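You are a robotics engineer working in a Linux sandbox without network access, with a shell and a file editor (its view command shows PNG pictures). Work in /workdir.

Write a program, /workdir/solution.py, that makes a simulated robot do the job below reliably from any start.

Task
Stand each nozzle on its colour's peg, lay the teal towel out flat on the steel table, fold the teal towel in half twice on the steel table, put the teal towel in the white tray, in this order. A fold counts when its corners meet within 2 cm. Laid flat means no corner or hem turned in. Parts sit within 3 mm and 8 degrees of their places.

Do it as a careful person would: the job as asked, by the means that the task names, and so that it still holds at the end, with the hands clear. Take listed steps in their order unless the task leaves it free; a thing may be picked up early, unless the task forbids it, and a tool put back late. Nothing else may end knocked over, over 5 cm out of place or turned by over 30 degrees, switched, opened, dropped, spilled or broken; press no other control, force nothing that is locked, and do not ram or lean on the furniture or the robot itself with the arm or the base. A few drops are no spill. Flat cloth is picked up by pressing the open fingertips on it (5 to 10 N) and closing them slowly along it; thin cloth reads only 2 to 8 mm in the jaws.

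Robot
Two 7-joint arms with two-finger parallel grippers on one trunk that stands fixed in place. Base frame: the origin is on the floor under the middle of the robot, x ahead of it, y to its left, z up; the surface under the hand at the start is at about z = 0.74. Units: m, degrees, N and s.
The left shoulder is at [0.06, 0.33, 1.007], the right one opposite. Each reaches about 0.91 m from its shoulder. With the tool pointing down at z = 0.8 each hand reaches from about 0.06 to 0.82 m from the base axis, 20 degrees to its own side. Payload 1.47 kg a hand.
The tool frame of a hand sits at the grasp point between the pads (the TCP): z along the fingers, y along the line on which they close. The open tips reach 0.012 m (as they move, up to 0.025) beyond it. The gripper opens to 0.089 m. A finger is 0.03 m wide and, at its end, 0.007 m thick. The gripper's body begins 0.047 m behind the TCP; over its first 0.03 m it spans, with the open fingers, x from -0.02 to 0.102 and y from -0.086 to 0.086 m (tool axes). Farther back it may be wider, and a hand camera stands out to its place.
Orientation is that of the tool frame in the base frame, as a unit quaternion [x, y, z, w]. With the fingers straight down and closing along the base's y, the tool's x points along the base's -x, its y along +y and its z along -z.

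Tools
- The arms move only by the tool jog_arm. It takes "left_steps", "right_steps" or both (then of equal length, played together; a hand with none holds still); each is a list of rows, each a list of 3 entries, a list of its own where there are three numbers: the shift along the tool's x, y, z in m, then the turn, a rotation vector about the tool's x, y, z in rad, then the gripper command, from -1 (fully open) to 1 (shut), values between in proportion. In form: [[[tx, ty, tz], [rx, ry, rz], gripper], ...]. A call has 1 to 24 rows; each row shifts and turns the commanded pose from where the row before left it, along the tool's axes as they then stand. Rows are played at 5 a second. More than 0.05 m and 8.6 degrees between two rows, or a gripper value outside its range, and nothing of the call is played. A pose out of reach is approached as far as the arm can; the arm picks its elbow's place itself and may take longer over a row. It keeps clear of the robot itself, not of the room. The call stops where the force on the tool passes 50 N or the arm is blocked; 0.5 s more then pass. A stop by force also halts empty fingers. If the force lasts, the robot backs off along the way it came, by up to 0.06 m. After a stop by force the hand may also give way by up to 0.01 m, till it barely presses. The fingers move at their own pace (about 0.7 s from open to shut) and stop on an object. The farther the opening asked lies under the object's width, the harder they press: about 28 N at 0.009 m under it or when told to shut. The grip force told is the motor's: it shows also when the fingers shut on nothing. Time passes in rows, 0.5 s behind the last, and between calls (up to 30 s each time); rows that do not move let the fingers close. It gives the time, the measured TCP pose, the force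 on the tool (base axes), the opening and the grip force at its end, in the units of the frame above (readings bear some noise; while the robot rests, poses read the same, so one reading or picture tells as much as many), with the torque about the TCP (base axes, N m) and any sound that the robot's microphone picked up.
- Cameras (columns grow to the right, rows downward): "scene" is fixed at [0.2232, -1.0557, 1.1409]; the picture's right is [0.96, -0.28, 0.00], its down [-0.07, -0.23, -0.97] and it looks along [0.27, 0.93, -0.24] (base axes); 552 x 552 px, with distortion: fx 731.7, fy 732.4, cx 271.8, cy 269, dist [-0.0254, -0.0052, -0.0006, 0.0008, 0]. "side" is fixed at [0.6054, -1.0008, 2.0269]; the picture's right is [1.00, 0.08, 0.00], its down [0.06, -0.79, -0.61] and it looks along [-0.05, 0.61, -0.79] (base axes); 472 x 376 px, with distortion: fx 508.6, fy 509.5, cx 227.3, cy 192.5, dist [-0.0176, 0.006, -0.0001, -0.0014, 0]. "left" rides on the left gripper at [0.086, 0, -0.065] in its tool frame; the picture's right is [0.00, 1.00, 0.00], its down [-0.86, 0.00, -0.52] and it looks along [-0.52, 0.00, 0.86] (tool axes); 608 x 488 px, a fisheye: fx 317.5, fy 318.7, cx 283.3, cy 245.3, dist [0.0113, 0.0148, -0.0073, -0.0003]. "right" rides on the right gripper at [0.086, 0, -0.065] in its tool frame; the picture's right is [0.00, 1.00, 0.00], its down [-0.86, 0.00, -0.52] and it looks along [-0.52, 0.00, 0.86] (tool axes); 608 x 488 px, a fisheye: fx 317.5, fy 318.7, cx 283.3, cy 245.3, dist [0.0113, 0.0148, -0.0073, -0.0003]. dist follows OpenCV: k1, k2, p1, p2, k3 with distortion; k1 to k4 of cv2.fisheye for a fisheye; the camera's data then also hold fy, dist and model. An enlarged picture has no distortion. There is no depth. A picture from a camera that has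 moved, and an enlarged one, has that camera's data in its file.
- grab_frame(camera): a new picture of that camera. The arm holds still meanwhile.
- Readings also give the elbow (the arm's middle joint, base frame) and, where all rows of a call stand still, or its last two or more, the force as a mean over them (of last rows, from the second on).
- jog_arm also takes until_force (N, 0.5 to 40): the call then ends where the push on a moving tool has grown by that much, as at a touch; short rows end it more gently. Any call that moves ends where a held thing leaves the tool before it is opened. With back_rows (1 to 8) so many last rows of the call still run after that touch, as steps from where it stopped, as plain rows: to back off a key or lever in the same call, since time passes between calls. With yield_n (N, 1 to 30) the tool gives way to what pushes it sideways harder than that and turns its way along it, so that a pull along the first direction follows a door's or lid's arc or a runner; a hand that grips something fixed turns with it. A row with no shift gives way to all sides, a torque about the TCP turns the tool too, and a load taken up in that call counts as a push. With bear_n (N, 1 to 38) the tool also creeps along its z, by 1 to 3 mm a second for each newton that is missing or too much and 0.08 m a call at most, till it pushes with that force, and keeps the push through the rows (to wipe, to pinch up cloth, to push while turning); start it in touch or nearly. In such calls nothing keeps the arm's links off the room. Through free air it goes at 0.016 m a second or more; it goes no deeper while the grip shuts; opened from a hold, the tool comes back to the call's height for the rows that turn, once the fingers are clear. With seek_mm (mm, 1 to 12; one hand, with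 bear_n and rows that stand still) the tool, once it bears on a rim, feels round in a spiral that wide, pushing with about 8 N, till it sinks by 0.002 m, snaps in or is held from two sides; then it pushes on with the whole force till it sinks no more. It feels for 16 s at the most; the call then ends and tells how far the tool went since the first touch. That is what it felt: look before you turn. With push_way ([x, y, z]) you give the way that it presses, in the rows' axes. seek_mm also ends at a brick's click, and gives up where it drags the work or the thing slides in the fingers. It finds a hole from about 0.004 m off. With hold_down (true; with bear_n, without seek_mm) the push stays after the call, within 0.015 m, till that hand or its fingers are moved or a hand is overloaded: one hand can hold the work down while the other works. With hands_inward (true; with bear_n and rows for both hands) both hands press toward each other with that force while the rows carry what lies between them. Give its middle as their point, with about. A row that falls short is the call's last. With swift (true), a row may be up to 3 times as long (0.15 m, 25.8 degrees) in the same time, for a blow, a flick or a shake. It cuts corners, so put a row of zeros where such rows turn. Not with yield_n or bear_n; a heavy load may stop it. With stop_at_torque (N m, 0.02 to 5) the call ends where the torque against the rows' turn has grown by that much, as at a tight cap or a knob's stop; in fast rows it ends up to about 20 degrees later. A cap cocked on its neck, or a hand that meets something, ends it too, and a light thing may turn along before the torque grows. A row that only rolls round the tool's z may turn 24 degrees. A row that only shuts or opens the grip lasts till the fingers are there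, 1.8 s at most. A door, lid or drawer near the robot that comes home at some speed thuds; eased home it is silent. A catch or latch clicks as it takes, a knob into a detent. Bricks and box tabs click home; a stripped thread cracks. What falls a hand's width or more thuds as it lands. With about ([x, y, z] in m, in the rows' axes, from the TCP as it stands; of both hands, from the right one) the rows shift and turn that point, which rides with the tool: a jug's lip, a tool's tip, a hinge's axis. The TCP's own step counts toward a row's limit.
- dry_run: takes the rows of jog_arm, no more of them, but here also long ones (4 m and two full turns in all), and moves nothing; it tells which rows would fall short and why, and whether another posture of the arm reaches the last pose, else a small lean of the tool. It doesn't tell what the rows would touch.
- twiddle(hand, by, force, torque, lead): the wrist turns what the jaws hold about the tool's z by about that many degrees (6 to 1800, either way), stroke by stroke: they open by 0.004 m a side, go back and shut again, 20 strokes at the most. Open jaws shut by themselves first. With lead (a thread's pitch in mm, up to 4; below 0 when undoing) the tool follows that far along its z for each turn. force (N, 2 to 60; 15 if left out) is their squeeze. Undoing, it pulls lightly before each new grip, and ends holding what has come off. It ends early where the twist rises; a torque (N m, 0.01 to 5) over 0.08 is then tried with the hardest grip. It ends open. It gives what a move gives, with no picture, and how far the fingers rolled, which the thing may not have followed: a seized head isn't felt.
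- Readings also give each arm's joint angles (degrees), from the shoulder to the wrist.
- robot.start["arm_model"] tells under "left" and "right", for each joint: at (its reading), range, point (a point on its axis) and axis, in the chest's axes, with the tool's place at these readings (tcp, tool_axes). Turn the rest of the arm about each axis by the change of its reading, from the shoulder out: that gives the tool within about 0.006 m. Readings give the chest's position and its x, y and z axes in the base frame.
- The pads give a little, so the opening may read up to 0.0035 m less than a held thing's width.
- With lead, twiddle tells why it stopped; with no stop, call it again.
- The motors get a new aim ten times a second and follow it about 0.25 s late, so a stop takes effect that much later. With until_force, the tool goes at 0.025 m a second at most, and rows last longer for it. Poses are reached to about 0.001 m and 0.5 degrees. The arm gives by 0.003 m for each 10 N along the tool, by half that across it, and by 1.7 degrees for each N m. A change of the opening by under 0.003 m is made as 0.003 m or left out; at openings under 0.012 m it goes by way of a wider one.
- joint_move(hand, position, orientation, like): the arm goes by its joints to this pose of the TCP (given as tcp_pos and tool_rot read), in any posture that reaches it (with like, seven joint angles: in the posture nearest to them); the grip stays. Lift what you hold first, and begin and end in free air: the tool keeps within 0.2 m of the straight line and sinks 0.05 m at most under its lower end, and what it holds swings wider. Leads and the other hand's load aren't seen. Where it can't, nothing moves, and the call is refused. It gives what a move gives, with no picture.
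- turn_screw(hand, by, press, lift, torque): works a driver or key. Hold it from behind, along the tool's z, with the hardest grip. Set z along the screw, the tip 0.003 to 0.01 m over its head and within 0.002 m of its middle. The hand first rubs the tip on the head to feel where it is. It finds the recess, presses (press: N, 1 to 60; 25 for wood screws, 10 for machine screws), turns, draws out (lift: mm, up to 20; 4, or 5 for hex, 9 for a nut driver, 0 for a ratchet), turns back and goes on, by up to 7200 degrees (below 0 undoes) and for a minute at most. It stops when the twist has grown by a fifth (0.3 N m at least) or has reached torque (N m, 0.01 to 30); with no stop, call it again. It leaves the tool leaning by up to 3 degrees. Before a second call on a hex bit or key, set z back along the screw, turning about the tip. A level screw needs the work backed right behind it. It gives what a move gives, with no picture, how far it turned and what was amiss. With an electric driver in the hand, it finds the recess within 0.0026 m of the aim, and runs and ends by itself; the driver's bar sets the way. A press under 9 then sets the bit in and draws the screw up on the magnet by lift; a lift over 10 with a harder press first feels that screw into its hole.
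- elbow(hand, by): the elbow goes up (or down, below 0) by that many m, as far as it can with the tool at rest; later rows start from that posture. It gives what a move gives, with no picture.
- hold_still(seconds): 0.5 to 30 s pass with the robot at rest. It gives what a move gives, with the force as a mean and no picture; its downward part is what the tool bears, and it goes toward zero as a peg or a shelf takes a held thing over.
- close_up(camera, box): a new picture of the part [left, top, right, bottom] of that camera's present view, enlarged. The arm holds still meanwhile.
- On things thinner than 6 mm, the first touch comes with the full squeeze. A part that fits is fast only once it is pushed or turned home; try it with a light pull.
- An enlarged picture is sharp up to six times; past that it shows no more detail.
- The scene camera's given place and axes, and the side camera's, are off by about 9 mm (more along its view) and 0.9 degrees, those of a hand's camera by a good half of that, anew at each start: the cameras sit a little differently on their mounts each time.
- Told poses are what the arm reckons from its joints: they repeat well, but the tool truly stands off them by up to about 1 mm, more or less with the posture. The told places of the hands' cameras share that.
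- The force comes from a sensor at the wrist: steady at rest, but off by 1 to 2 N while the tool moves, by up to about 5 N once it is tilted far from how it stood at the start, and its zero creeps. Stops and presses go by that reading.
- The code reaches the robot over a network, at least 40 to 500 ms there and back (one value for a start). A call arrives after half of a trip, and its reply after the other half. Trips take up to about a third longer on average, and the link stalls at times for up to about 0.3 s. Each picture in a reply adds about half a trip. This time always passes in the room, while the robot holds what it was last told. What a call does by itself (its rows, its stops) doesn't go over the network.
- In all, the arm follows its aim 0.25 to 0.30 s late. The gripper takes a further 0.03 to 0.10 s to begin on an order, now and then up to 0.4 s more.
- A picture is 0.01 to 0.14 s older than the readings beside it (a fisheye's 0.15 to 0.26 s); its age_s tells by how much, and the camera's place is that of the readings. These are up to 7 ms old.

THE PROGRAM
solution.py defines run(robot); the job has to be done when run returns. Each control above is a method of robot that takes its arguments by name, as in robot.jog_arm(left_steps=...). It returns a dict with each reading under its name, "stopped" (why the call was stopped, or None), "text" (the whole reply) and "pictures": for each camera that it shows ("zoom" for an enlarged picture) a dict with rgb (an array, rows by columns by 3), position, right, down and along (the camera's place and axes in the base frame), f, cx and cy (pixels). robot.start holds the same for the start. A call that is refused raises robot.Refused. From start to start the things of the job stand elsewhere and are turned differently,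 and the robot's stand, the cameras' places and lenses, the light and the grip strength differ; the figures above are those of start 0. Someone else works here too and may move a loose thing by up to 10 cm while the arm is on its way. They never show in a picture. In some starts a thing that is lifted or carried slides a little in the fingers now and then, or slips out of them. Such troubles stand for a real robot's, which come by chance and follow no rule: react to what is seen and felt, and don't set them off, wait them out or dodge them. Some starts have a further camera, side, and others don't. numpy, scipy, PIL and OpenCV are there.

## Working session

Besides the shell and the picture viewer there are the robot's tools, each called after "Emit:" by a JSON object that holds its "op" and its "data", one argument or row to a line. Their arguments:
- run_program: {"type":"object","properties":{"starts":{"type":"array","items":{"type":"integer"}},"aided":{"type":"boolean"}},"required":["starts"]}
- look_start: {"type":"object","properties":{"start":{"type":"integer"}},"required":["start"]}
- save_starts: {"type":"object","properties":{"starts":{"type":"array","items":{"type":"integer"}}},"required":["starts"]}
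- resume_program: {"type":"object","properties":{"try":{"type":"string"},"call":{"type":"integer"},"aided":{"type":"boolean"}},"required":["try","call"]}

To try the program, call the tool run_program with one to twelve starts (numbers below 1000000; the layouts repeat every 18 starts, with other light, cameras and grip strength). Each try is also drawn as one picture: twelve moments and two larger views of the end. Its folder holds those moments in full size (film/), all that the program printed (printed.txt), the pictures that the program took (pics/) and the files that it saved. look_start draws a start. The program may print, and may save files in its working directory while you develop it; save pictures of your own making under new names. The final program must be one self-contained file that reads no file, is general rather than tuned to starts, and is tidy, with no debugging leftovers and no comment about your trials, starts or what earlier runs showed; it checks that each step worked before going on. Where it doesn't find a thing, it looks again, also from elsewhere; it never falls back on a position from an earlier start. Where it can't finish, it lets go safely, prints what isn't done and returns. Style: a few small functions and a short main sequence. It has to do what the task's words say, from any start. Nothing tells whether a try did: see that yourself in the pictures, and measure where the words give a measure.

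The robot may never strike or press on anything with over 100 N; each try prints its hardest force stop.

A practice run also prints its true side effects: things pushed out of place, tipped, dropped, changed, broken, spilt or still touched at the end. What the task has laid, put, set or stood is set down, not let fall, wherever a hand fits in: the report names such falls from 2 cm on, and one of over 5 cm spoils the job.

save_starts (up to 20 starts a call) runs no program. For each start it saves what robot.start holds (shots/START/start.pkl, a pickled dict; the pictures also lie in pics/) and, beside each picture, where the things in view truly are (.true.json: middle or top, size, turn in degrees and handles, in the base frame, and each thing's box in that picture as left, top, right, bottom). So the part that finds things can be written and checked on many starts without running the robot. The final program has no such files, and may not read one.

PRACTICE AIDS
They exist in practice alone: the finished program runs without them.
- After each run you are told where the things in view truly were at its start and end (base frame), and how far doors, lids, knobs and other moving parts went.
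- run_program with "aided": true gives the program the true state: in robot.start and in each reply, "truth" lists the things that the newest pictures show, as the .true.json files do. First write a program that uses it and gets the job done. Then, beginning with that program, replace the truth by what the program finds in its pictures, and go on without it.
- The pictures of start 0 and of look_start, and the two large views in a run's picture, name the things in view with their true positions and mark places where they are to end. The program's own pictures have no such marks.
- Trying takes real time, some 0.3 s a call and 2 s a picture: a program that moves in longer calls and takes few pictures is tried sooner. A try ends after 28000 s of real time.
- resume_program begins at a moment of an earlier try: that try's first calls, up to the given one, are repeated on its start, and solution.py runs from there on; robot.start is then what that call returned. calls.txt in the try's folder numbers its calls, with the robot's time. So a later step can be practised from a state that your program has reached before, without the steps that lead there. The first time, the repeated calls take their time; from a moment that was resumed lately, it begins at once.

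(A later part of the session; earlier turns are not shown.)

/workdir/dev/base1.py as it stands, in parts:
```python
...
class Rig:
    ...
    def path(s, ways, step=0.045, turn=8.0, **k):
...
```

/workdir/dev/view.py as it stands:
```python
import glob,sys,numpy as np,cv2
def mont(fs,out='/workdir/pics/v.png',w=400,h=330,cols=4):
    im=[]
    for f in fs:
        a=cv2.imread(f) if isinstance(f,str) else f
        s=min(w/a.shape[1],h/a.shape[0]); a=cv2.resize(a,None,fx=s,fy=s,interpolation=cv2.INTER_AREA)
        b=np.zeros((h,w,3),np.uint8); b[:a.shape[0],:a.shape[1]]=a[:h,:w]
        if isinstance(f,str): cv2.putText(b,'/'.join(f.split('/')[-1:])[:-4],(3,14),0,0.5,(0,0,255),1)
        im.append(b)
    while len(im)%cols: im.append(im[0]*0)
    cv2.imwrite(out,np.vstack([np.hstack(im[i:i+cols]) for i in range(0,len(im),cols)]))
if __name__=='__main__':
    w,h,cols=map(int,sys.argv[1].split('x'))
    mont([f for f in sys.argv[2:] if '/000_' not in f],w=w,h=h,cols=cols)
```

Emit:
{"op": "run_program", "data": {
  "starts": [54,55,56,57,58,59,60,61,62,63,64,71],
  "aided": true
}}

```text
start 54: the program ran to its end; ended at 353 s after 225 calls; force stops 1, the hardest at 50 N; side effects: none; picture: runs/025_start54/film.png
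truly, at the start (base frame, m): red flow nozzle middle [0.508, 0.223, 0.762], turned -17.0 degrees; yellow flow nozzle middle [0.687, 0.114, 0.762], turned -131.0 degrees; green flow nozzle middle [0.502, 0.321, 0.762], turned 97.0 degrees; blue flow nozzle middle [0.498, 0.133, 0.762], turned 19.0 degrees; teal towel middle [0.648, -0.072, 0.758], its own corners [[0.592, -0.059, 0.741], [0.521, -0.165, 0.741], [0.639, -0.17, 0.764], [0.765, 0.013, 0.741]], 34% lying open; steel table top [0.735, -0.05, 0.74], turned -90.0 degrees; white tray top [0.615, -0.365, 0.744], turned -90.0 degrees
truly, at the end (base frame, m): red flow nozzle middle [0.549, 0.153, 0.752], turned -172.0 degrees; yellow flow nozzle middle [0.589, 0.282, 0.772], turned -131.0 degrees; green flow nozzle middle [0.591, 0.228, 0.772], turned 75.0 degrees; blue flow nozzle middle [0.59, 0.175, 0.772], turned 17.0 degrees; teal towel middle [0.648, -0.072, 0.758], its own corners [[0.592, -0.059, 0.741], [0.521, -0.165, 0.741], [0.639, -0.17, 0.764], [0.765, 0.013, 0.741]], 34% lying open; steel table top [0.735, -0.05, 0.74], turned -90.0 degrees; white tray top [0.615, -0.365, 0.744], turned -90.0 degrees; white tray middle [0.615, -0.365, 0.752], turned -90.0 degrees; bench multimeter range knob middle [0.629, -0.638, 0.949], turned to 0.0 degrees (shut 0.0, open 180.0); cordless soldering iron middle [0.402, -0.68, 0.909], turned -6.0 degrees
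truly, parts that move: bench multimeter range knob turns from 0 (shut) to 180 (open) degrees: 0 at the start, 0 to 0 on the way, 0 at the end
Stopped, as these nozzles are not seated: red. Not done: nozzles on their pegs; towel laid flat and folded twice; towel in the tray.

start 55: the program ran to its end; ended at 447 s after 270 calls; force stops 0; side effects: dr tray was pushed out of place; picture: runs/025_start55/film.png
truly, at the start (base frame, m): red flow nozzle middle [0.52, 0.223, 0.762], turned 56.0 degrees; yellow flow nozzle middle [0.598, 0.421, 0.762], turned 132.0 degrees; green flow nozzle middle [0.503, 0.282, 0.762], turned -149.0 degrees; blue flow nozzle middle [0.661, 0.227, 0.762], turned 146.0 degrees; teal towel middle [0.637, -0.069, 0.761], its own corners [[0.581, -0.064, 0.741], [0.526, -0.116, 0.761], [0.616, -0.15, 0.746], [0.713, -0.047, 0.796]], 26% lying open; steel table top [0.735, -0.05, 0.74], turned -90.0 degrees; white tray top [0.615, -0.365, 0.744], turned -90.0 degrees
truly, at the end (base frame, m): red flow nozzle middle [0.591, 0.337, 0.772], turned 56.0 degrees; yellow flow nozzle middle [0.591, 0.283, 0.772], turned 133.0 degrees; green flow nozzle middle [0.591, 0.228, 0.772], turned -149.0 degrees; blue flow nozzle middle [0.59, 0.174, 0.772], turned 146.0 degrees; teal towel middle [0.603, -0.075, 0.755], its own corners [[0.641, -0.13, 0.741], [0.672, -0.008, 0.741], [0.686, -0.007, 0.741], [0.551, 0.062, 0.755]], 27% lying open; steel table top [0.735, -0.05, 0.74], turned -90.0 degrees; white tray top [0.616, -0.428, 0.744], turned -90.0 degrees; white tray middle [0.616, -0.428, 0.752], turned -90.0 degrees; bench multimeter range knob middle [0.629, -0.638, 0.949], turned to 0.0 degrees (shut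 0.0, open 180.0); cordless soldering iron middle [0.402, -0.68, 0.909], turned -6.0 degrees
truly, parts that move: bench multimeter range knob turns from 0 (shut) to 180 (open) degrees: 0 at the start, 0 to 0 on the way, 0 at the end
Stopped, as the towel could not be folded neatly. Not done: towel laid flat and folded twice; towel in the tray.

start 56: the program ran to its end; ended at 526 s after 284 calls; force stops 0; side effects: none; picture: runs/025_start56/film.png
truly, at the start (base frame, m): red flow nozzle middle [0.455, 0.295, 0.762], turned -86.0 degrees; yellow flow nozzle middle [0.472, 0.504, 0.762], turned -88.0 degrees; green flow nozzle middle [0.47, 0.398, 0.762], turned -141.0 degrees; blue flow nozzle middle [0.602, 0.534, 0.762], turned 27.0 degrees; teal towel middle [0.622, 0.03, 0.759], its own corners [[0.569, 0.037, 0.741], [0.513, -0.012, 0.763], [0.607, -0.059, 0.741], [0.755, 0.074, 0.741]], 27% lying open; steel table top [0.685, 0.05, 0.74], turned -90.0 degrees; white tray top [0.565, -0.265, 0.744], turned -90.0 degrees; white tray middle [0.565, -0.265, 0.752], turned -90.0 degrees
truly, at the end (base frame, m): red flow nozzle middle [0.541, 0.435, 0.772], turned -86.0 degrees; yellow flow nozzle middle [0.54, 0.381, 0.772], turned -93.0 degrees; green flow nozzle middle [0.541, 0.328, 0.772], turned -138.0 degrees; blue flow nozzle middle [0.539, 0.273, 0.772], turned 27.0 degrees; teal towel middle [0.563, -0.259, 0.747], its own corners [[0.631, -0.164, 0.746], [0.633, -0.166, 0.745], [0.626, -0.165, 0.75], [0.623, -0.163, 0.748]], 27% lying open; steel table top [0.685, 0.05, 0.74], turned -90.0 degrees; white tray top [0.565, -0.263, 0.744], turned -90.0 degrees; white tray middle [0.565, -0.263, 0.752], turned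 -90.0 degrees; bench multimeter range knob middle [0.579, -0.538, 0.949], turned to 0.0 degrees (shut 0.0, open 180.0); cordless soldering iron middle [0.352, -0.58, 0.909], turned -6.0 degrees; reel of solder middle [0.36, -0.65, 0.911], turned -90.0 degrees
truly, parts that move: bench multimeter range knob turns from 0 (shut) to 180 (open) degrees: 0 at the start, 0 to 0 on the way, 0 at the end
Done.

start 57: the program ran to its end; ended at 585 s after 344 calls; force stops 0; side effects: dr tray was pushed out of place; picture: runs/025_start57/film.png
truly, at the start (base frame, m): red flow nozzle middle [0.454, 0.302, 0.762], turned -29.0 degrees; yellow flow nozzle middle [0.479, 0.218, 0.762], turned -18.0 degrees; green flow nozzle middle [0.478, 0.17, 0.762], turned 177.0 degrees; blue flow nozzle middle [0.471, 0.113, 0.762], turned 170.0 degrees; teal towel middle [0.635, -0.034, 0.759], its own corners [[0.594, -0.055, 0.741], [0.586, -0.169, 0.741], [0.659, -0.111, 0.769], [0.711, 0.063, 0.741]], 29% lying open; steel table top [0.685, -0.05, 0.74], turned -90.0 degrees; white tray top [0.565, -0.365, 0.744], turned -90.0 degrees; white tray middle [0.565, -0.365, 0.752], turned -90.0 degrees
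truly, at the end (base frame, m): red flow nozzle middle [0.541, 0.336, 0.772], turned -29.0 degrees; yellow flow nozzle middle [0.54, 0.281, 0.772], turned -19.0 degrees; green flow nozzle middle [0.539, 0.228, 0.772], turned 178.0 degrees; blue flow nozzle middle [0.54, 0.173, 0.772], turned 170.0 degrees; teal towel middle [0.611, -0.072, 0.744], its own corners [[0.66, -0.312, 0.748], [0.487, -0.17, 0.741], [0.663, 0.157, 0.741], [0.467, 0.031, 0.741]], 56% lying open; steel table top [0.685, -0.05, 0.74], turned -90.0 degrees; white tray top [0.567, -0.433, 0.744], turned -92.0 degrees; white tray middle [0.567, -0.433, 0.752], turned -92.0 degrees; bench multimeter range knob middle [0.579, -0.638, 0.949], turned to 0.0 degrees (shut 0.0, open 180.0)
truly, parts that move: bench multimeter range knob turns from 0 (shut) to 180 (open) degrees: 0 at the start, 0 to 0 on the way, 0 at the end
Stopped, as the towel could not be folded neatly. Not done: towel laid flat and folded twice; towel in the tray.

start 58: the program ran to its end; ended at 566 s after 288 calls; force stops 0; side effects: dr tray was pushed out of place; picture: runs/025_start58/film.png
truly, at the start (base frame, m): red flow nozzle middle [0.451, 0.119, 0.762], turned -81.0 degrees; yellow flow nozzle middle [0.449, 0.305, 0.762], turned 35.0 degrees; green flow nozzle middle [0.572, 0.403, 0.762], turned -21.0 degrees; blue flow nozzle middle [0.44, 0.241, 0.762], turned 55.0 degrees; teal towel middle [0.641, -0.079, 0.757], its own corners [[0.59, -0.061, 0.741], [0.557, -0.184, 0.741], [0.627, -0.207, 0.741], [0.743, -0.018, 0.741]], 35% lying open; steel table top [0.685, -0.05, 0.74], turned -90.0 degrees; white tray top [0.565, -0.365, 0.744], turned -90.0 degrees; white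 tray middle [0.565, -0.365, 0.752], turned -90.0 degrees
truly, at the end (base frame, m): red flow nozzle middle [0.541, 0.337, 0.772], turned -79.0 degrees; yellow flow nozzle middle [0.539, 0.282, 0.772], turned 36.0 degrees; green flow nozzle middle [0.54, 0.229, 0.772], turned -22.0 degrees; blue flow nozzle middle [0.541, 0.174, 0.772], turned 55.0 degrees; teal towel middle [0.64, -0.094, 0.745], its own corners [[0.664, -0.247, 0.749], [0.645, -0.288, 0.741], [0.464, 0.036, 0.747], [0.633, 0.086, 0.743]], 60% lying open; steel table top [0.685, -0.05, 0.74], turned -90.0 degrees; white tray top [0.563, -0.439, 0.744], turned -91.0 degrees; white tray middle [0.563, -0.439, 0.752], turned -91.0 degrees; bench multimeter range knob middle [0.579, -0.638, 0.949], turned to 0.0 degrees (shut 0.0, open 180.0)
truly, parts that move: bench multimeter range knob turns from 0 (shut) to 180 (open) degrees: 0 at the start, 0 to 0 on the way, 0 at the end
Stopped, as the towel could not be folded neatly. Not done: towel laid flat and folded twice; towel in the tray.

start 59: the program ran to its end; ended at 675 s after 402 calls; force stops 0; side effects: none; picture: runs/025_start59/film.png
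truly, at the start (base frame, m): red flow nozzle middle [0.558, 0.416, 0.762], turned 67.0 degrees; yellow flow nozzle middle [0.392, 0.169, 0.762], turned -164.0 degrees; green flow nozzle middle [0.422, 0.32, 0.762], turned 140.0 degrees; blue flow nozzle middle [0.407, 0.232, 0.762], turned 162.0 degrees; teal towel middle [0.579, -0.021, 0.762], its own corners [[0.531, -0.014, 0.741], [0.5, -0.122, 0.741], [0.57, -0.111, 0.741], [0.701, 0.064, 0.741]], 29% lying open; steel table top [0.635, -0.05, 0.74], turned -90.0 degrees; white tray top [0.515, -0.365, 0.744], turned -90.0 degrees; white tray middle [0.515, -0.365, 0.752], turned -90.0 degrees
truly, at the end (base frame, m): red flow nozzle middle [0.49, 0.337, 0.772], turned 67.0 degrees; yellow flow nozzle middle [0.489, 0.282, 0.772], turned -164.0 degrees; green flow nozzle middle [0.49, 0.229, 0.772], turned 139.0 degrees; blue flow nozzle middle [0.49, 0.173, 0.772], turned 163.0 degrees; teal towel middle [0.509, -0.372, 0.749], its own corners [[0.568, -0.274, 0.75], [0.569, -0.271, 0.745], [0.56, -0.274, 0.751], [0.556, -0.272, 0.749]], 26% lying open; steel table top [0.635, -0.05, 0.74], turned -90.0 degrees; white tray top [0.516, -0.368, 0.744], turned -90.0 degrees; white tray middle [0.516, -0.368, 0.752], turned -90.0 degrees; bench multimeter range knob middle [0.529, -0.638, 0.949], turned to 0.0 degrees (shut 0.0, open 180.0)
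truly, parts that move: bench multimeter range knob turns from 0 (shut) to 180 (open) degrees: 0 at the start, 0 to 0 on the way, 0 at the end
Done.

start 60: the program ran to its end; ended at 557 s after 298 calls; force stops 0; side effects: dr tray was pushed out of place; picture: runs/025_start60/film.png
truly, at the start (base frame, m): red flow nozzle middle [0.412, 0.389, 0.762], turned -8.0 degrees; yellow flow nozzle middle [0.49, 0.384, 0.762], turned 162.0 degrees; green flow nozzle middle [0.477, 0.226, 0.762], turned -67.0 degrees; blue flow nozzle middle [0.454, 0.284, 0.762], turned -94.0 degrees; teal towel middle [0.636, -0.061, 0.762], its own corners [[0.584, -0.056, 0.741], [0.565, -0.156, 0.741], [0.653, -0.118, 0.742], [0.747, 0.047, 0.741]], 31% lying open; steel table top [0.685, -0.05, 0.74], turned -90.0 degrees; white tray top [0.565, -0.365, 0.744], turned -90.0 degrees; white tray middle [0.565, -0.365, 0.752], turned -90.0 degrees
truly, at the end (base frame, m): red flow nozzle middle [0.541, 0.335, 0.772], turned -8.0 degrees; yellow flow nozzle middle [0.54, 0.282, 0.772], turned 163.0 degrees; green flow nozzle middle [0.541, 0.228, 0.772], turned -67.0 degrees; blue flow nozzle middle [0.54, 0.173, 0.772], turned -94.0 degrees; teal towel middle [0.592, -0.104, 0.744], its own corners [[0.717, -0.304, 0.744], [0.496, -0.282, 0.741], [0.466, 0.09, 0.742], [0.61, 0.068, 0.742]], 81% lying open; steel table top [0.685, -0.05, 0.74], turned -90.0 degrees; white tray top [0.566, -0.432, 0.744], turned -91.0 degrees; white tray middle [0.566, -0.432, 0.752], turned -91.0 degrees; bench multimeter range knob middle [0.579, -0.638, 0.949], turned to 0.0 degrees (shut 0.0, open 180.0)
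truly, parts that move: bench multimeter range knob turns from 0 (shut) to 180 (open) degrees: 0 at the start, 0 to 0 on the way, 0 at the end
Stopped, as the towel could not be folded neatly. Not done: towel laid flat and folded twice; towel in the tray.

start 61: the program ran to its end; ended at 597 s after 318 calls; force stops 0; side effects: dr tray was pushed out of place; picture: runs/025_start61/film.png
truly, at the start (base frame, m): red flow nozzle middle [0.419, 0.269, 0.762], turned 77.0 degrees; yellow flow nozzle middle [0.561, 0.27, 0.762], turned -36.0 degrees; green flow nozzle middle [0.422, 0.199, 0.762], turned -99.0 degrees; blue flow nozzle middle [0.373, 0.344, 0.762], turned 17.0 degrees; teal towel middle [0.534, 0.033, 0.759], its own corners [[0.476, 0.027, 0.741], [0.473, -0.086, 0.741], [0.542, -0.054, 0.762], [0.631, 0.151, 0.741]], 31% lying open; steel table top [0.635, 0.0, 0.74], turned -90.0 degrees; white tray top [0.515, -0.315, 0.744], turned -90.0 degrees; white tray middle [0.515, -0.315, 0.752], turned -90.0 degrees
truly, at the end (base frame, m): red flow nozzle middle [0.49, 0.387, 0.772], turned 76.0 degrees; yellow flow nozzle middle [0.489, 0.332, 0.772], turned -36.0 degrees; green flow nozzle middle [0.491, 0.278, 0.772], turned -100.0 degrees; blue flow nozzle middle [0.489, 0.224, 0.772], turned 16.0 degrees; teal towel middle [0.6, -0.025, 0.753], its own corners [[0.627, -0.186, 0.741], [0.522, -0.179, 0.753], [0.675, 0.153, 0.758], [0.619, 0.12, 0.742]], 37% lying open; steel table top [0.635, 0.0, 0.74], turned -90.0 degrees; white tray top [0.514, -0.381, 0.744], turned -90.0 degrees; white tray middle [0.514, -0.381, 0.752], turned -90.0 degrees; bench multimeter range knob middle [0.529, -0.588, 0.949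], turned to 0.0 degrees (shut 0.0, open 180.0); cordless soldering iron middle [0.302, -0.63, 0.909], turned -6.0 degrees
truly, parts that move: bench multimeter range knob turns from 0 (shut) to 180 (open) degrees: 0 at the start, 0 to 0 on the way, 0 at the end
Stopped, as the towel could not be folded neatly. Not done: towel laid flat and folded twice; towel in the tray.

start 62: the program ran to its end; ended at 155 s after 123 calls; force stops 7, the hardest at 50 N; side effects: none; picture: runs/025_start62/film.png
truly, at the start (base frame, m): red flow nozzle middle [0.389, 0.36, 0.762], turned -161.0 degrees; yellow flow nozzle middle [0.467, 0.163, 0.762], turned 143.0 degrees; green flow nozzle middle [0.467, 0.485, 0.762], turned -126.0 degrees; blue flow nozzle middle [0.417, 0.454, 0.762], turned 87.0 degrees; teal towel middle [0.587, 0.005, 0.761], its own corners [[0.543, -0.003, 0.741], [0.545, -0.133, 0.741], [0.636, -0.086, 0.742], [0.531, 0.056, 0.752]], 26% lying open; steel table top [0.635, 0.0, 0.74], turned -90.0 degrees; white tray top [0.515, -0.315, 0.744], turned -90.0 degrees; white tray middle [0.515, -0.315, 0.752], turned -90.0 degrees
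truly, at the end (base frame, m): red flow nozzle middle [0.491, 0.387, 0.772], turned -161.0 degrees; yellow flow nozzle middle [0.49, 0.331, 0.772], turned 143.0 degrees; green flow nozzle middle [0.489, 0.278, 0.772], turned -126.0 degrees; blue flow nozzle middle [0.422, 0.531, 0.752], turned 87.0 degrees; teal towel middle [0.587, 0.005, 0.761], its own corners [[0.543, -0.003, 0.741], [0.545, -0.133, 0.741], [0.636, -0.086, 0.742], [0.531, 0.056, 0.752]], 26% lying open; steel table top [0.635, 0.0, 0.74], turned -90.0 degrees; white tray top [0.515, -0.315, 0.744], turned -90.0 degrees; white tray middle [0.515, -0.315, 0.752], turned -90.0 degrees; bench multimeter range knob middle [0.529, -0.588, 0.949], turned to 0.0 degrees (shut 0.0, open 180.0); cordless soldering iron middle [0.302, -0.63, 0.909], turned -6.0 degrees
truly, parts that move: bench multimeter range knob turns from 0 (shut) to 180 (open) degrees: 0 at the start, 0 to 0 on the way, 0 at the end
Stopped, as these nozzles are not seated: blue. Not done: nozzles on their pegs; towel laid flat and folded twice; towel in the tray.

start 63: the program ran to its end; ended at 499 s after 314 calls; force stops 0; side effects: dr tray was pushed out of place; picture: runs/025_start63/film.png
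truly, at the start (base frame, m): red flow nozzle middle [0.368, 0.346, 0.762], turned 87.0 degrees; yellow flow nozzle middle [0.353, 0.177, 0.762], turned 102.0 degrees; green flow nozzle middle [0.327, 0.288, 0.762], turned -72.0 degrees; blue flow nozzle middle [0.525, 0.152, 0.762], turned 106.0 degrees; teal towel middle [0.513, -0.079, 0.759], its own corners [[0.466, -0.067, 0.741], [0.412, -0.176, 0.741], [0.498, -0.184, 0.741], [0.535, -0.035, 0.81]], 28% lying open; steel table top [0.585, -0.05, 0.74], turned -90.0 degrees; white tray top [0.465, -0.365, 0.744], turned -90.0 degrees; white tray middle [0.465, -0.365, 0.752], turned -90.0 degrees
truly, at the end (base frame, m): red flow nozzle middle [0.44, 0.335, 0.772], turned 87.0 degrees; yellow flow nozzle middle [0.441, 0.282, 0.772], turned 102.0 degrees; green flow nozzle middle [0.441, 0.228, 0.772], turned -73.0 degrees; blue flow nozzle middle [0.439, 0.173, 0.772], turned 106.0 degrees; teal towel middle [0.597, -0.09, 0.746], its own corners [[0.648, -0.277, 0.741], [0.563, -0.299, 0.741], [0.616, 0.087, 0.741], [0.687, 0.112, 0.753]], 60% lying open; steel table top [0.585, -0.05, 0.74], turned -90.0 degrees; white tray top [0.464, -0.434, 0.744], turned -90.0 degrees; white tray middle [0.464, -0.434, 0.752], turned -90.0 degrees; bench multimeter range knob middle [0.479, -0.638, 0.949], turned to 0.0 degrees (shut 0.0, open 180.0)
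truly, parts that move: bench multimeter range knob turns from 0 (shut) to 180 (open) degrees: 0 at the start, 0 to 0 on the way, 0 at the end
Stopped, as the towel could not be folded neatly. Not done: towel laid flat and folded twice; towel in the tray.

start 64: the program ran to its end; ended at 601 s after 342 calls; force stops 0; side effects: dr tray was pushed out of place; picture: runs/025_start64/film.png
truly, at the start (base frame, m): red flow nozzle middle [0.516, 0.21, 0.762], turned 70.0 degrees; yellow flow nozzle middle [0.346, 0.194, 0.762], turned -46.0 degrees; green flow nozzle middle [0.359, 0.3, 0.762], turned -140.0 degrees; blue flow nozzle middle [0.344, 0.112, 0.762], turned 57.0 degrees; teal towel middle [0.532, 0.004, 0.759], its own corners [[0.476, 0.003, 0.741], [0.438, -0.102, 0.741], [0.54, -0.09, 0.741], [0.562, 0.047, 0.776]], 32% lying open; steel table top [0.585, -0.05, 0.74], turned -90.0 degrees; white tray top [0.465, -0.365, 0.744], turned -90.0 degrees; white tray middle [0.465, -0.365, 0.752], turned -90.0 degrees
truly, at the end (base frame, m): red flow nozzle middle [0.439, 0.335, 0.772], turned 70.0 degrees; yellow flow nozzle middle [0.44, 0.282, 0.772], turned -45.0 degrees; green flow nozzle middle [0.441, 0.228, 0.772], turned -139.0 degrees; blue flow nozzle middle [0.44, 0.173, 0.772], turned 57.0 degrees; teal towel middle [0.592, -0.088, 0.749], its own corners [[0.618, -0.311, 0.749], [0.555, -0.214, 0.743], [0.654, 0.112, 0.785], [0.607, 0.005, 0.741]], 44% lying open; steel table top [0.585, -0.05, 0.74], turned -90.0 degrees; white tray top [0.467, -0.434, 0.744], turned -92.0 degrees; white tray middle [0.467, -0.434, 0.752], turned -92.0 degrees; bench multimeter range knob middle [0.479, -0.638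, 0.949], turned to 0.0 degrees (shut 0.0, open 180.0)
truly, parts that move: bench multimeter range knob turns from 0 (shut) to 180 (open) degrees: 0 at the start, 0 to 0 on the way, 0 at the end
Stopped, as the towel could not be folded neatly. Not done: towel laid flat and folded twice; towel in the tray.

start 71: the program ran to its end; ended at 581 s after 305 calls; force stops 0; side effects: dr tray was pushed out of place; picture: runs/025_start71/film.png
truly, at the start (base frame, m): red flow nozzle middle [0.52, 0.351, 0.762], turned -55.0 degrees; yellow flow nozzle middle [0.639, 0.2, 0.762], turned -155.0 degrees; green flow nozzle middle [0.575, 0.491, 0.762], turned -147.0 degrees; blue flow nozzle middle [0.572, 0.416, 0.762], turned -21.0 degrees; teal towel middle [0.66, 0.074, 0.761], its own corners [[0.609, 0.054, 0.741], [0.595, -0.032, 0.773], [0.693, -0.007, 0.76], [0.674, 0.102, 0.798]], 25% lying open; steel table top [0.785, 0.05, 0.74], turned -90.0 degrees; white tray top [0.665, -0.265, 0.744], turned -90.0 degrees; white tray middle [0.665, -0.265, 0.752], turned -90.0 degrees
truly, at the end (base frame, m): red flow nozzle middle [0.64, 0.437, 0.772], turned -54.0 degrees; yellow flow nozzle middle [0.64, 0.382, 0.772], turned -155.0 degrees; green flow nozzle middle [0.641, 0.328, 0.772], turned -147.0 degrees; blue flow nozzle middle [0.641, 0.275, 0.772], turned -20.0 degrees; teal towel middle [0.621, 0.021, 0.745], its own corners [[0.694, 0.222, 0.749], [0.643, 0.168, 0.741], [0.636, -0.185, 0.746], [0.711, -0.165, 0.751]], 56% lying open; steel table top [0.785, 0.05, 0.74], turned -90.0 degrees; white tray top [0.662, -0.338, 0.744], turned -91.0 degrees; cordless soldering iron middle [0.452, -0.58, 0.909], turned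 -6.0 degrees; white tray middle [0.662, -0.338, 0.752], turned -91.0 degrees; bench multimeter range knob middle [0.679, -0.538, 0.949], turned to 0.0 degrees (shut 0.0, open 180.0); reel of solder middle [0.46, -0.65, 0.911], turned -90.0 degrees
truly, parts that move: bench multimeter range knob turns from 0 (shut) to 180 (open) degrees: 0 at the start, 0 to 0 on the way, 0 at the end
Stopped, as the towel could not be folded neatly. Not done: towel laid flat and folded twice; towel in the tray.
```

```bash
cd /workdir/dev; python sm.py '025*' v | sed 's/VARIANT//; s/offset:[0-9.]* slack:0.03 in:0 inset:0.03 lays:0//' | cut -c1-175
```

```text
== 025_start54 { shake:True seed:8}
== 025_start55 { shake:True seed:7}
89: 0.26 firstR[1,0.023] w3.4 h.431 s.434 >L[3,.031] w2.7 T0.395
122: 0.57 HEM-1 [[3,.013],[0,.036]] 0.012 0.032 16 w2.7/2.3 T0.303
141: 0.74 HEM-1 [[2,.036],[1,.036]] 0.012 0.032 5 w2.3/2.3 T0.305
160: 0.81  182 170 | 369 395 | 433 408 z[1,5,2,1] err 2:92^2 1:92^5 3:11^1 0:5^1 | [0.392,0.226] blunt [48,50,14,6] PL1LR PL-1L
173: 0.98  237 268 | 361 394 | 481 423 z[1,29,1,1] err 2:5^1 1:50^29 3:9^1 0:6^1 | [0.393,0.276] blunt [2,31,12,7] PL1R
181: 0.98  268 270 | 387 395 | 480 468 z[1,16,1,1] err 2:6^1 1:6^16 3:10^1 0:6^1 | [0.393,0.278] blunt [2,6,12,7] HEM1 [[2,.038],[1,.035]] 0 0.032 5 w2.3/2.3 T0.302
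200: 0.99  273 271 | 386 395 | 479 473 z[1,3,1,1] err 2:7^1 1:6^3 3:9^1 0:6^1 | [0.393,0.277] blunt [3,4,10,8] HEM1 [[2,.035],[1,.036]] 0.012 0.032 4 w2.3/2.7 T0.303
219: 0.98  275 272 | 393 395 | 483 477 z[1,4,1,1] err 2:8^1 1:7^4 3:8^1 0:6^1 | [0.393,0.278] blunt [1,2,11,7] HEM1 [[2,.037],[1,.037]] 0 0.032 2 w2.3/2.3 T0.303
238: 1.0  274 274 | 393 394 | 482 477 z[1,4,1,1] err 2:7^1 1:6^4 3:6^1 0:6^1 | [0.393,0.277] blunt [1,0,9,7] w2.3/2.3
252:FOLD1 0.54  8 8 | 395 397 | 399 393 z[1,8,5,3]  | [0.396,0.138] blunt [135,137,8,2] w2.3
267:FOLD2 0.27  126 152 | 14 213 | 131 140 z[1,1,1,15]  | [0.226,0.189] blunt [156,119,91,142]
== 025_start56 { shake:True seed:10}
84: 0.27 firstR[1,0.021] w2.3 h.413 s.413 >L[3,.005] w2.3 T0.410
117: 0.51 HEM-1 [[3,.037],[0,.037]] 0 0.032 17 w2.1/2.3 T0.306
136: 0.77 HEM-1 [[2,.038],[1,.04]] 0 0.032 5 w2.3/2.3 T0.303
155: 0.8 PL1LR
163: 0.97  270 272 | 385 395 | 474 476 z[2,15,1,1] err 2:8^1 1:2^15 3:7^1 0:1^2 | [0.394,0.276] blunt [11,1,9,4] HEM1 [[2,.039],[1,.035]] 0.012 0.032 11 w2.3/2.3 T0.293
182: 0.97  272 274 | 381 395 | 478 471 z[3,1,1,1] err 2:6^1 1:8^1 3:5^1 0:4^3 | [0.392,0.274] blunt [4,9,9,6] HEM1 [[2,.04],[1,.035]] 0 0.032 9 w2.8/2.3 T0.303
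201: 0.97  270 269 | 387 394 | 474 475 z[3,1,2,1] err 2:5^2 1:1^1 3:6^1 0:4^3 | [0.393,0.271] blunt [7,5,9,5] HEM1 [[2,.037],[1,.038]] 0.012 0.032 6 w2.3/2.3 T0.303
221: 0.98  268 277 | 391 392 | 480 475 z[5,1,1,1] err 2:5^1 1:3^1 3:2^1 0:8^5 | [0.394,0.276] blunt [1,5,6,10] w2.3/2.3
235:FOLD1 0.5  6 9 | 396 395 | 399 392 z[1,1,2,1]  | [0.394,0.136] blunt [138,142,2,2] w4.4
249:FOLD2 0.27  14 5 | 17 9 | 5 21 z[2,1,5,3]  | [0.195,0.144] blunt [169,171,105,100] w4.4
281:END 0.27  3 4 | 9 8 | 6 11 z[6,5,10,8]  | [0.202,0.146] blunt [162,164,95,97]
== 025_start57 { shake:True seed:2}
89: 0.29 firstR[1,0.005] w2.3 h.435 s.445 >L[3,.006] w1.6 T0.422
122: 0.58 HEM-1 [[3,.03],[0,.036]] 0 0.032 18 w3.2/2.3 T0.286
141: 0.76 HEM-1 [[2,.037],[1,.037]] 0 0.032 5 w2.3/2.3 T0.302
160: 0.76 firstR[0,0.004] w2.9 h.422 s.451 >L[2,.005] w2.9 T0.434
193: 0.48 HEM-1 [[3,.037],[0,.044]] 0 0.032 22 w0.0/2.0
205: 0.48 HEM-1 [[3,.036],[0,.048]] 0 0.032 20 w2.3/3.6 T0.268
225: 0.62 firstR[0,0.037] w2.0 h.465 s.47 >L[2,.007] w2.3 T0.434
258: 0.64 HEM-1 [[2,.037],[1,.036]] 0 0.032 4 w2.3/2.3 T0.302
277: 0.77 HEM-1 [[3,.037],[0,.037]] 0 0.032 5 w2.3/2.3 T0.302
296: 0.76 firstL[2,0.004] w2.0 h.409 s.426 >R[0,.012] w2.3 T0.422
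329: 0.56 w0.0/0.0
341:FOLD1 0.56  224 233 | 371 394 | 469 202 z[8,1,1,1]  | [0.462,0.208] blunt [70,65,74,102]
== 025_start58 { shake:True seed:1}
82: 0.35 firstR[1,0.005] w2.4 h.441 s.448 >L[3,.01] w2.4 T0.409
115: 0.52 HEM-1 [[2,.031],[1,.018]] 0.012 0.026 14 w2.4/3.2 T0.285
134: 0.62 firstL[2,0.045] w7.1 h.404
154: 0.27 firstR[1,0.028] w2.8 h.438 s.445 >L[3,0.11] w4.8 T0.349
188: 0.46 firstR[0,0.03] w2.4 h.411 s.409 >L[2,.005] w2.4 T0.399
221: 0.56 firstL[2,0.003] w2.0 h.472 s.469 >R[0,.007] w3.2 T0.434
254: 0.39 HEM-1 [[3,.027],[0,.037]] 0.012 0.026 22 w2.0/3.2 T0.289
273: 0.62 w0.0/0.0
285:FOLD1 0.6  46 176 | 371 334 | 347 374 z[9,1,7,3]  | [0.376,0.214] blunt [68,103,15,74]
== 025_start59 { shake:True seed:11}
82: 0.29 firstR[1,0.003] w2.5 h.446 s.454 >L[3,.004] w3.7 T0.410
115: 0.59 HEM-1 [[3,.048],[0,.034]] 0.012 0.032 26 w2.5/2.5 T0.252
134: 0.62 firstR[1,0.003] w2.5 h.425 s.466 >L[3,.004] w2.5 T0.417
167: 0.61 HEM-1 [[2,.035],[1,.039]] 0.012 0.032 8 w2.5/2.5 T0.285
186: 0.76 HEM-1 [[3,.036],[0,.032]] 0.012 0.032 11 w2.5/2.5 T0.302
205: 0.75 firstR[1,0.003] w1.9 h.447 s.454 >L[3,.004] w1.9 T0.423
238: 0.58 HEM-1 [[2,.035],[1,.035]] 0.012 0.032 7 w2.5/2.5 T0.302
257: 0.79 PL1LR
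265: 0.86  212 240 | 380 394 | 455 439 z[1,5,33,2] err 2:27^33 1:50^5 3:9^2 0:13^1 | [0.394,0.25] blunt [27,26,9,14] PL1LR
273: 0.98  270 271 | 388 392 | 473 477 z[1,8,2,2] err 2:8^2 1:3^8 3:10^2 0:6^1 | [0.393,0.278] blunt [6,1,10,7] HEM1 [[2,.039],[1,.035]] 0 0.032 6 w2.5/2.5 T0.302
292: 0.98  274 261 | 392 392 | 473 476 z[1,2,1,2] err 2:4^1 1:5^2 3:16^2 0:6^1 | [0.395,0.276] blunt [2,1,15,8] PL-1L
300: 0.99  274 265 | 390 391 | 475 475 z[1,2,1,4] err 2:8^1 1:8^2 3:15^4 0:7^1 | [0.393,0.279] blunt [4,1,16,8] PL-1L
308: 0.99  274 267 | 390 390 | 475 475 z[1,2,1,2] err 2:8^1 1:8^2 3:14^2 0:8^1 | [0.391,0.28] blunt [1,2,15,9] HEM1 [[2,.038],[1,.036]] 0.012 0.032 1 w2.5/2.5 T0.302
327: 0.99  274 272 | 394 390 | 478 477 z[1,1,1,2] err 2:10^1 1:7^1 3:11^2 0:7^1 | [0.393,0.279] blunt [0,1,11,7] MISS332 MISS332 w0.0/2.5
339:FOLD1 0.95  235 277 | 396 394 | 471 469 z[1,1,2,2] err 2:8^2 1:12^1 3:3^2 0:26^1 | [0.396,0.276] blunt [3,17,5,26] w2.5/2.5
353:FOLD1 0.52  9 8 | 392 393 | 396 388 z[1,5,3,1]  | [0.395,0.138] blunt [137,138,2,3] w4.0
367:FOLD2 0.26  14 11 | 10 9 | 5 19 z[2,1,4,3]  | [0.195,0.141] blunt [171,171,103,112] w4.7
399:END 0.26  6 5 | 11 12 | 8 14 z[10,5,11,9]  | [0.2,0.15] blunt [158,160,98,106]
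== 025_start60 { shake:True seed:5}
84: 0.31 firstR[1,0.005] w2.4 h.447 s.454 >L[3,.004] w2.7 T0.421
117: 0.61 HEM-1 [[3,.035],[0,.03]] 0.012 0.026 11 w2.7/2.0 T0.306
136: 0.79 PL1R
144: 0.83  251 159 | 397 383 | 456 418 z[36,1,3,3] err 3:99^3 0:25^36 2:18^3 1:3^1 | [0.394,0.256] blunt [50,17,18,2] PL1LR PL-1L
157: 0.81  206 181 | 366 384 | 409 434 z[23,1,7,3] err 3:93^3 0:69^23 2:28^7 1:4^1 | [0.396,0.238] blunt [52,37,28,2] HEM-1 [[2,.048],[1,.033]] 0 0.026 28 w2.7/2.4 T0.270
176: 0.69 firstR[0,0.004] w2.4 h.424 s.45 >L[2,.005] w2.4 T0.432
210: 0.47 HEM-1 [[3,.031],[0,.041]] 0 0.026 17 w2.0/2.4 T0.305
229: 0.78 PL1R PL-1R
242: 0.83  240 155 | 379 389 | 473 382 z[18,1,3,3] err 3:112^3 0:22^18 2:12^3 1:23^1 | [0.399,0.26] blunt [62,13,12,15] PL-1R
250: 0.83  238 154 | 376 389 | 471 380 z[19,1,3,3] err 3:117^3 0:17^19 2:5^3 1:27^1 | [0.394,0.264] blunt [66,9,6,16] HEM-1 [[2,.03],[1,.018]] 0.012 0.026 16 w0.0/2.4
262: 0.8 PL1R PL-1R
275: 0.86  259 146 | 370 388 | 475 370 z[4,1,3,2] err 3:125^2 0:3^4 2:7^3 1:26^1 | [0.397,0.274] blunt [69,1,7,18] PL-1R
283: 0.87  259 146 | 374 386 | 475 372 z[4,1,3,2] err 3:126^2 0:2^4 2:6^3 1:23^1 | [0.394,0.277] blunt [70,1,7,15] w0.0/2.4
295:FOLD1 0.81  222 146 | 373 387 | 467 368 z[4,1,2,2] err 3:121^2 0:40^4 2:15^2 1:31^1 | [0.408,0.239] blunt [68,34,11,22]
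== 025_start61 { shake:False seed:0}
84: 0.31 firstL[3,0.005] w2.5 h.437 >R[1,.004] w2.5 T0.413
115: 0.39 HEM-1 [[3,.032],[0,.034]] 0 0.026 21 w3.2/2.5 T0.287
134: 0.68 HEM-1 [[2,.024],[1,.032]] 0 0.026 17 w2.5/2.5 T0.252
153: 0.66 firstR[0,0.004] w2.5 h.423 >L[2,.006] w1.4 T0.387
185: 0.55 HEM-1 [[2,.029],[1,.032]] 0 0.026 20 w3.2/2.5 T0.302
204: 0.43 firstR[1,0.048] w2.5 h.368 >L[2,.012] w2.9 T0.291
237: 0.73 HEM-1 [[3,.072],[0,.031]] 0 0.026 20 w0.0/2.5
249: 0.7 HEM-1 [[3,.046],[0,.029]] 0 0.026 24 w2.9/2.5 T0.268
270: 0.78 firstL[2,0.002] w2.2 h.399 >R[0,.028] w3.2 T0.355
301: 0.52 w2.5/2.5
315:FOLD1 0.37  106 67 | 366 306 | 343 315 z[1,13,18,2]  | [0.353,0.143] blunt [132,146,44,38]
== 025_start62 { shake:True seed:4}
== 025_start63 { shake:False seed:3}
84: 0.28 firstR[1,0.004] w2.3 h.446 >L[3,.005] w3.2 T0.416
115: 0.6 HEM-1 [[3,.038],[0,.036]] 0.012 0.032 13 w2.8/2.3 T0.302
134: 0.7 HEM-1 [[2,.015],[1,.036]] 0.012 0.032 14 w1.6/2.3 T0.336
153: 0.8 PL1LR
161: 0.87  189 270 | 381 383 | 462 425 z[1,3,10,1] err 2:4^10 1:71^3 3:4^1 0:16^1 | [0.393,0.259] blunt [15,34,6,19] PL1LR
169: 0.85  208 208 | 384 357 | 404 444 z[1,9,11,1] err 2:62^11 1:64^9 3:6^1 0:38^1 | [0.395,0.241] blunt [32,53,6,38] HEM-1 [[3,.036],[0,.033]] 0 0.032 37 w0.0/0.0
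181: 0.85  206 208 | 382 358 | 405 441 z[1,10,11,1] err 2:62^11 1:65^10 3:4^1 0:36^1 | [0.392,0.242] blunt [32,55,5,36] PL1LR PL-1R
194: 0.95  256 270 | 376 361 | 451 454 z[1,29,1,1] err 2:3^1 1:19^29 3:7^1 0:25^1 | [0.391,0.275] blunt [6,60,9,27] HEM-1 [[3,.037],[0,.034]] 0.012 0.032 26 w2.3/2.3 T0.269
213: 0.78 PL1LR
221: 0.85  250 174 | 394 387 | 471 412 z[21,1,1,4] err 3:94^4 0:22^21 2:9^1 1:3^1 | [0.396,0.256] blunt [42,17,9,7] PL1LR
229: 0.97  271 222 | 385 329 | 472 386 z[1,1,1,2] err 3:85^2 0:3^1 2:4^1 1:6^1 | [0.391,0.277] blunt [44,5,8,9] HEM-1 [[2,.036],[1,.037]] 0 0.032 8 w2.3/2.3 T0.303
248: 0.79 PL1L
256: 0.83  167 250 | 384 396 | 464 414 z[4,3,24,1] err 2:23^24 1:97^3 3:3^1 0:13^4 | [0.395,0.257] blunt [16,55,3,12] PL1LR
264: 0.87  207 244 | 382 397 | 455 443 z[4,3,30,1] err 2:29^30 1:56^3 3:4^1 0:11^4 | [0.396,0.255] blunt [18,24,3,12] HEM-1 [[3,.037],[0,.036]] 0.012 0.032 11 w2.3/2.3 T0.303
283: 0.79 PL1LR
292: 0.85  193 204 | 397 387 | 444 433 z[7,1,7,3] err 3:67^3 0:69^7 2:4^7 1:12^1 | [0.395,0.241] blunt [33,33,5,12] PL1LR w2.3/2.1
311:FOLD1 0.6  88 76 | 390 391 | 365 429 z[1,1,1,13]  | [0.41,0.175] blunt [106,131,3,7]
== 025_start64 { shake:False seed:6}
85: 0.32 firstR[1,0.005] w2.4 h.444 >L[3,.005] w2.0 T0.418
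116: 0.58 HEM-1 [[3,.019],[0,.039]] 0 0.032 27 w6.4/2.4 T0.270
135: 0.73 HEM-1 [[2,.037],[1,.038]] 0 0.032 8 w2.4/2.4 T0.302
154: 0.75 firstR[0,0.005] w2.0 h.461 >L[2,.006] w2.8 T0.436
185: 0.52 HEM-1 [[3,.037],[0,.042]] 0 0.032 22 w2.4/4.0 T0.270
204: 0.74 HEM-1 [[2,.035],[1,.038]] 0 0.032 7 w2.4/2.4 T0.303
223: 0.78 firstL[3,0.006] w2.4 h.435 >R[1,.004] w1.2 T0.439
256: 0.59 HEM-1 [[3,.042],[0,.039]] 0 0.032 18 w3.2/2.4 T0.273
275: 0.7 HEM-1 [[2,.037],[1,.024]] 0 0.032 13 w2.4/2.4 T0.286
294: 0.76 firstL[2,0.047] w2.4 h.448 >R[0,.006] w2.4 T0.380
325: 0.55 w2.4/2.4
339:FOLD1 0.44  116 125 | 343 316 | 426 225 z[9,3,45,1]  | [0.422,0.139] blunt [134,134,28,53]
== 025_start71 { shake:False seed:9}
84: 0.25 firstR[1,0.01] w4.2 h.423 >LNone
106: 0.3 firstR[3,0.005] w2.3 h.406 >L[1,0.103] w2.7 T0.368
138: 0.81  232 258 | 379 342 | 436 433 z[1,21,1,1] err 0:40^1 3:19^1 1:29^21 2:1^1 | [0.392,0.254] blunt [43,25,21,6] PL1R
146: 0.85  243 274 | 379 350 | 441 450 z[1,17,1,2] err 0:39^1 3:3^2 1:27^17 2:1^1 | [0.392,0.27] blunt [41,6,20,3] HEM-1 [[1,.043],[2,.033]] 0 0.026 20 w1.9/1.1 T0.312
165: 0.5 HEM-1 [[0,.045],[3,.03]] 0 0.026 16 w5.7/1.5 T0.302
184: 0.53 firstR[2,0.003] w2.3 h.446 >L[0,.005] w1.5 T0.444
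215: 0.57 HEM-1 [[0,.039],[3,.029]] 0 0.026 16 w2.3/1.1 LOST0. h.444
238: 0.36 firstR[2,0.004] w1.9 h.462 >L[0,.003] w2.3 T0.427
269: 0.66 HEM-1 [[0,.033],[3,.031]] 0 0.026 4 w2.3/2.3 T0.308
288: 0.71 w2.3/2.3
302:FOLD1 0.56  75 78 | 353 387 | 411 340 z[9,1,6,11]  | [0.404,0.17] blunt [123,106,7,6]
```

```bash
cd /workdir/dev; cat > sh3.py <<'E'
import sys,glob,cv2,os
from view import mont
ims=[]
pat=sys.argv[2]
for r in sys.argv[3:]:
    r,*rng=r.split(':')
    for d in sorted(glob.glob(f'/workdir/runs/{r}')):
      for f in sorted(glob.glob(f'{d}/d*{pat}*.png')):
        n=int(os.path.basename(f)[1:].split('_')[0])
        if rng and not int(rng[0])<=n<=int(rng[1]): continue
        im=cv2.imread(f); cv2.putText(im,d.split('start')[-1]+' '+os.path.basename(f)[1:-4],(3,20),0,0.8,(0,0,220),2); ims.append(im)
w=int(sys.argv[1])
mont(ims,w=w,h=int(w*0.78),cols=1600//w)
E
python sh3.py 266 spread 025_start55:120:182 025_start56:115:165 025_start60:115:160 025_start63:115:230 025_start64:115:210 025_start57:120:230
```

```text
(no output)
```

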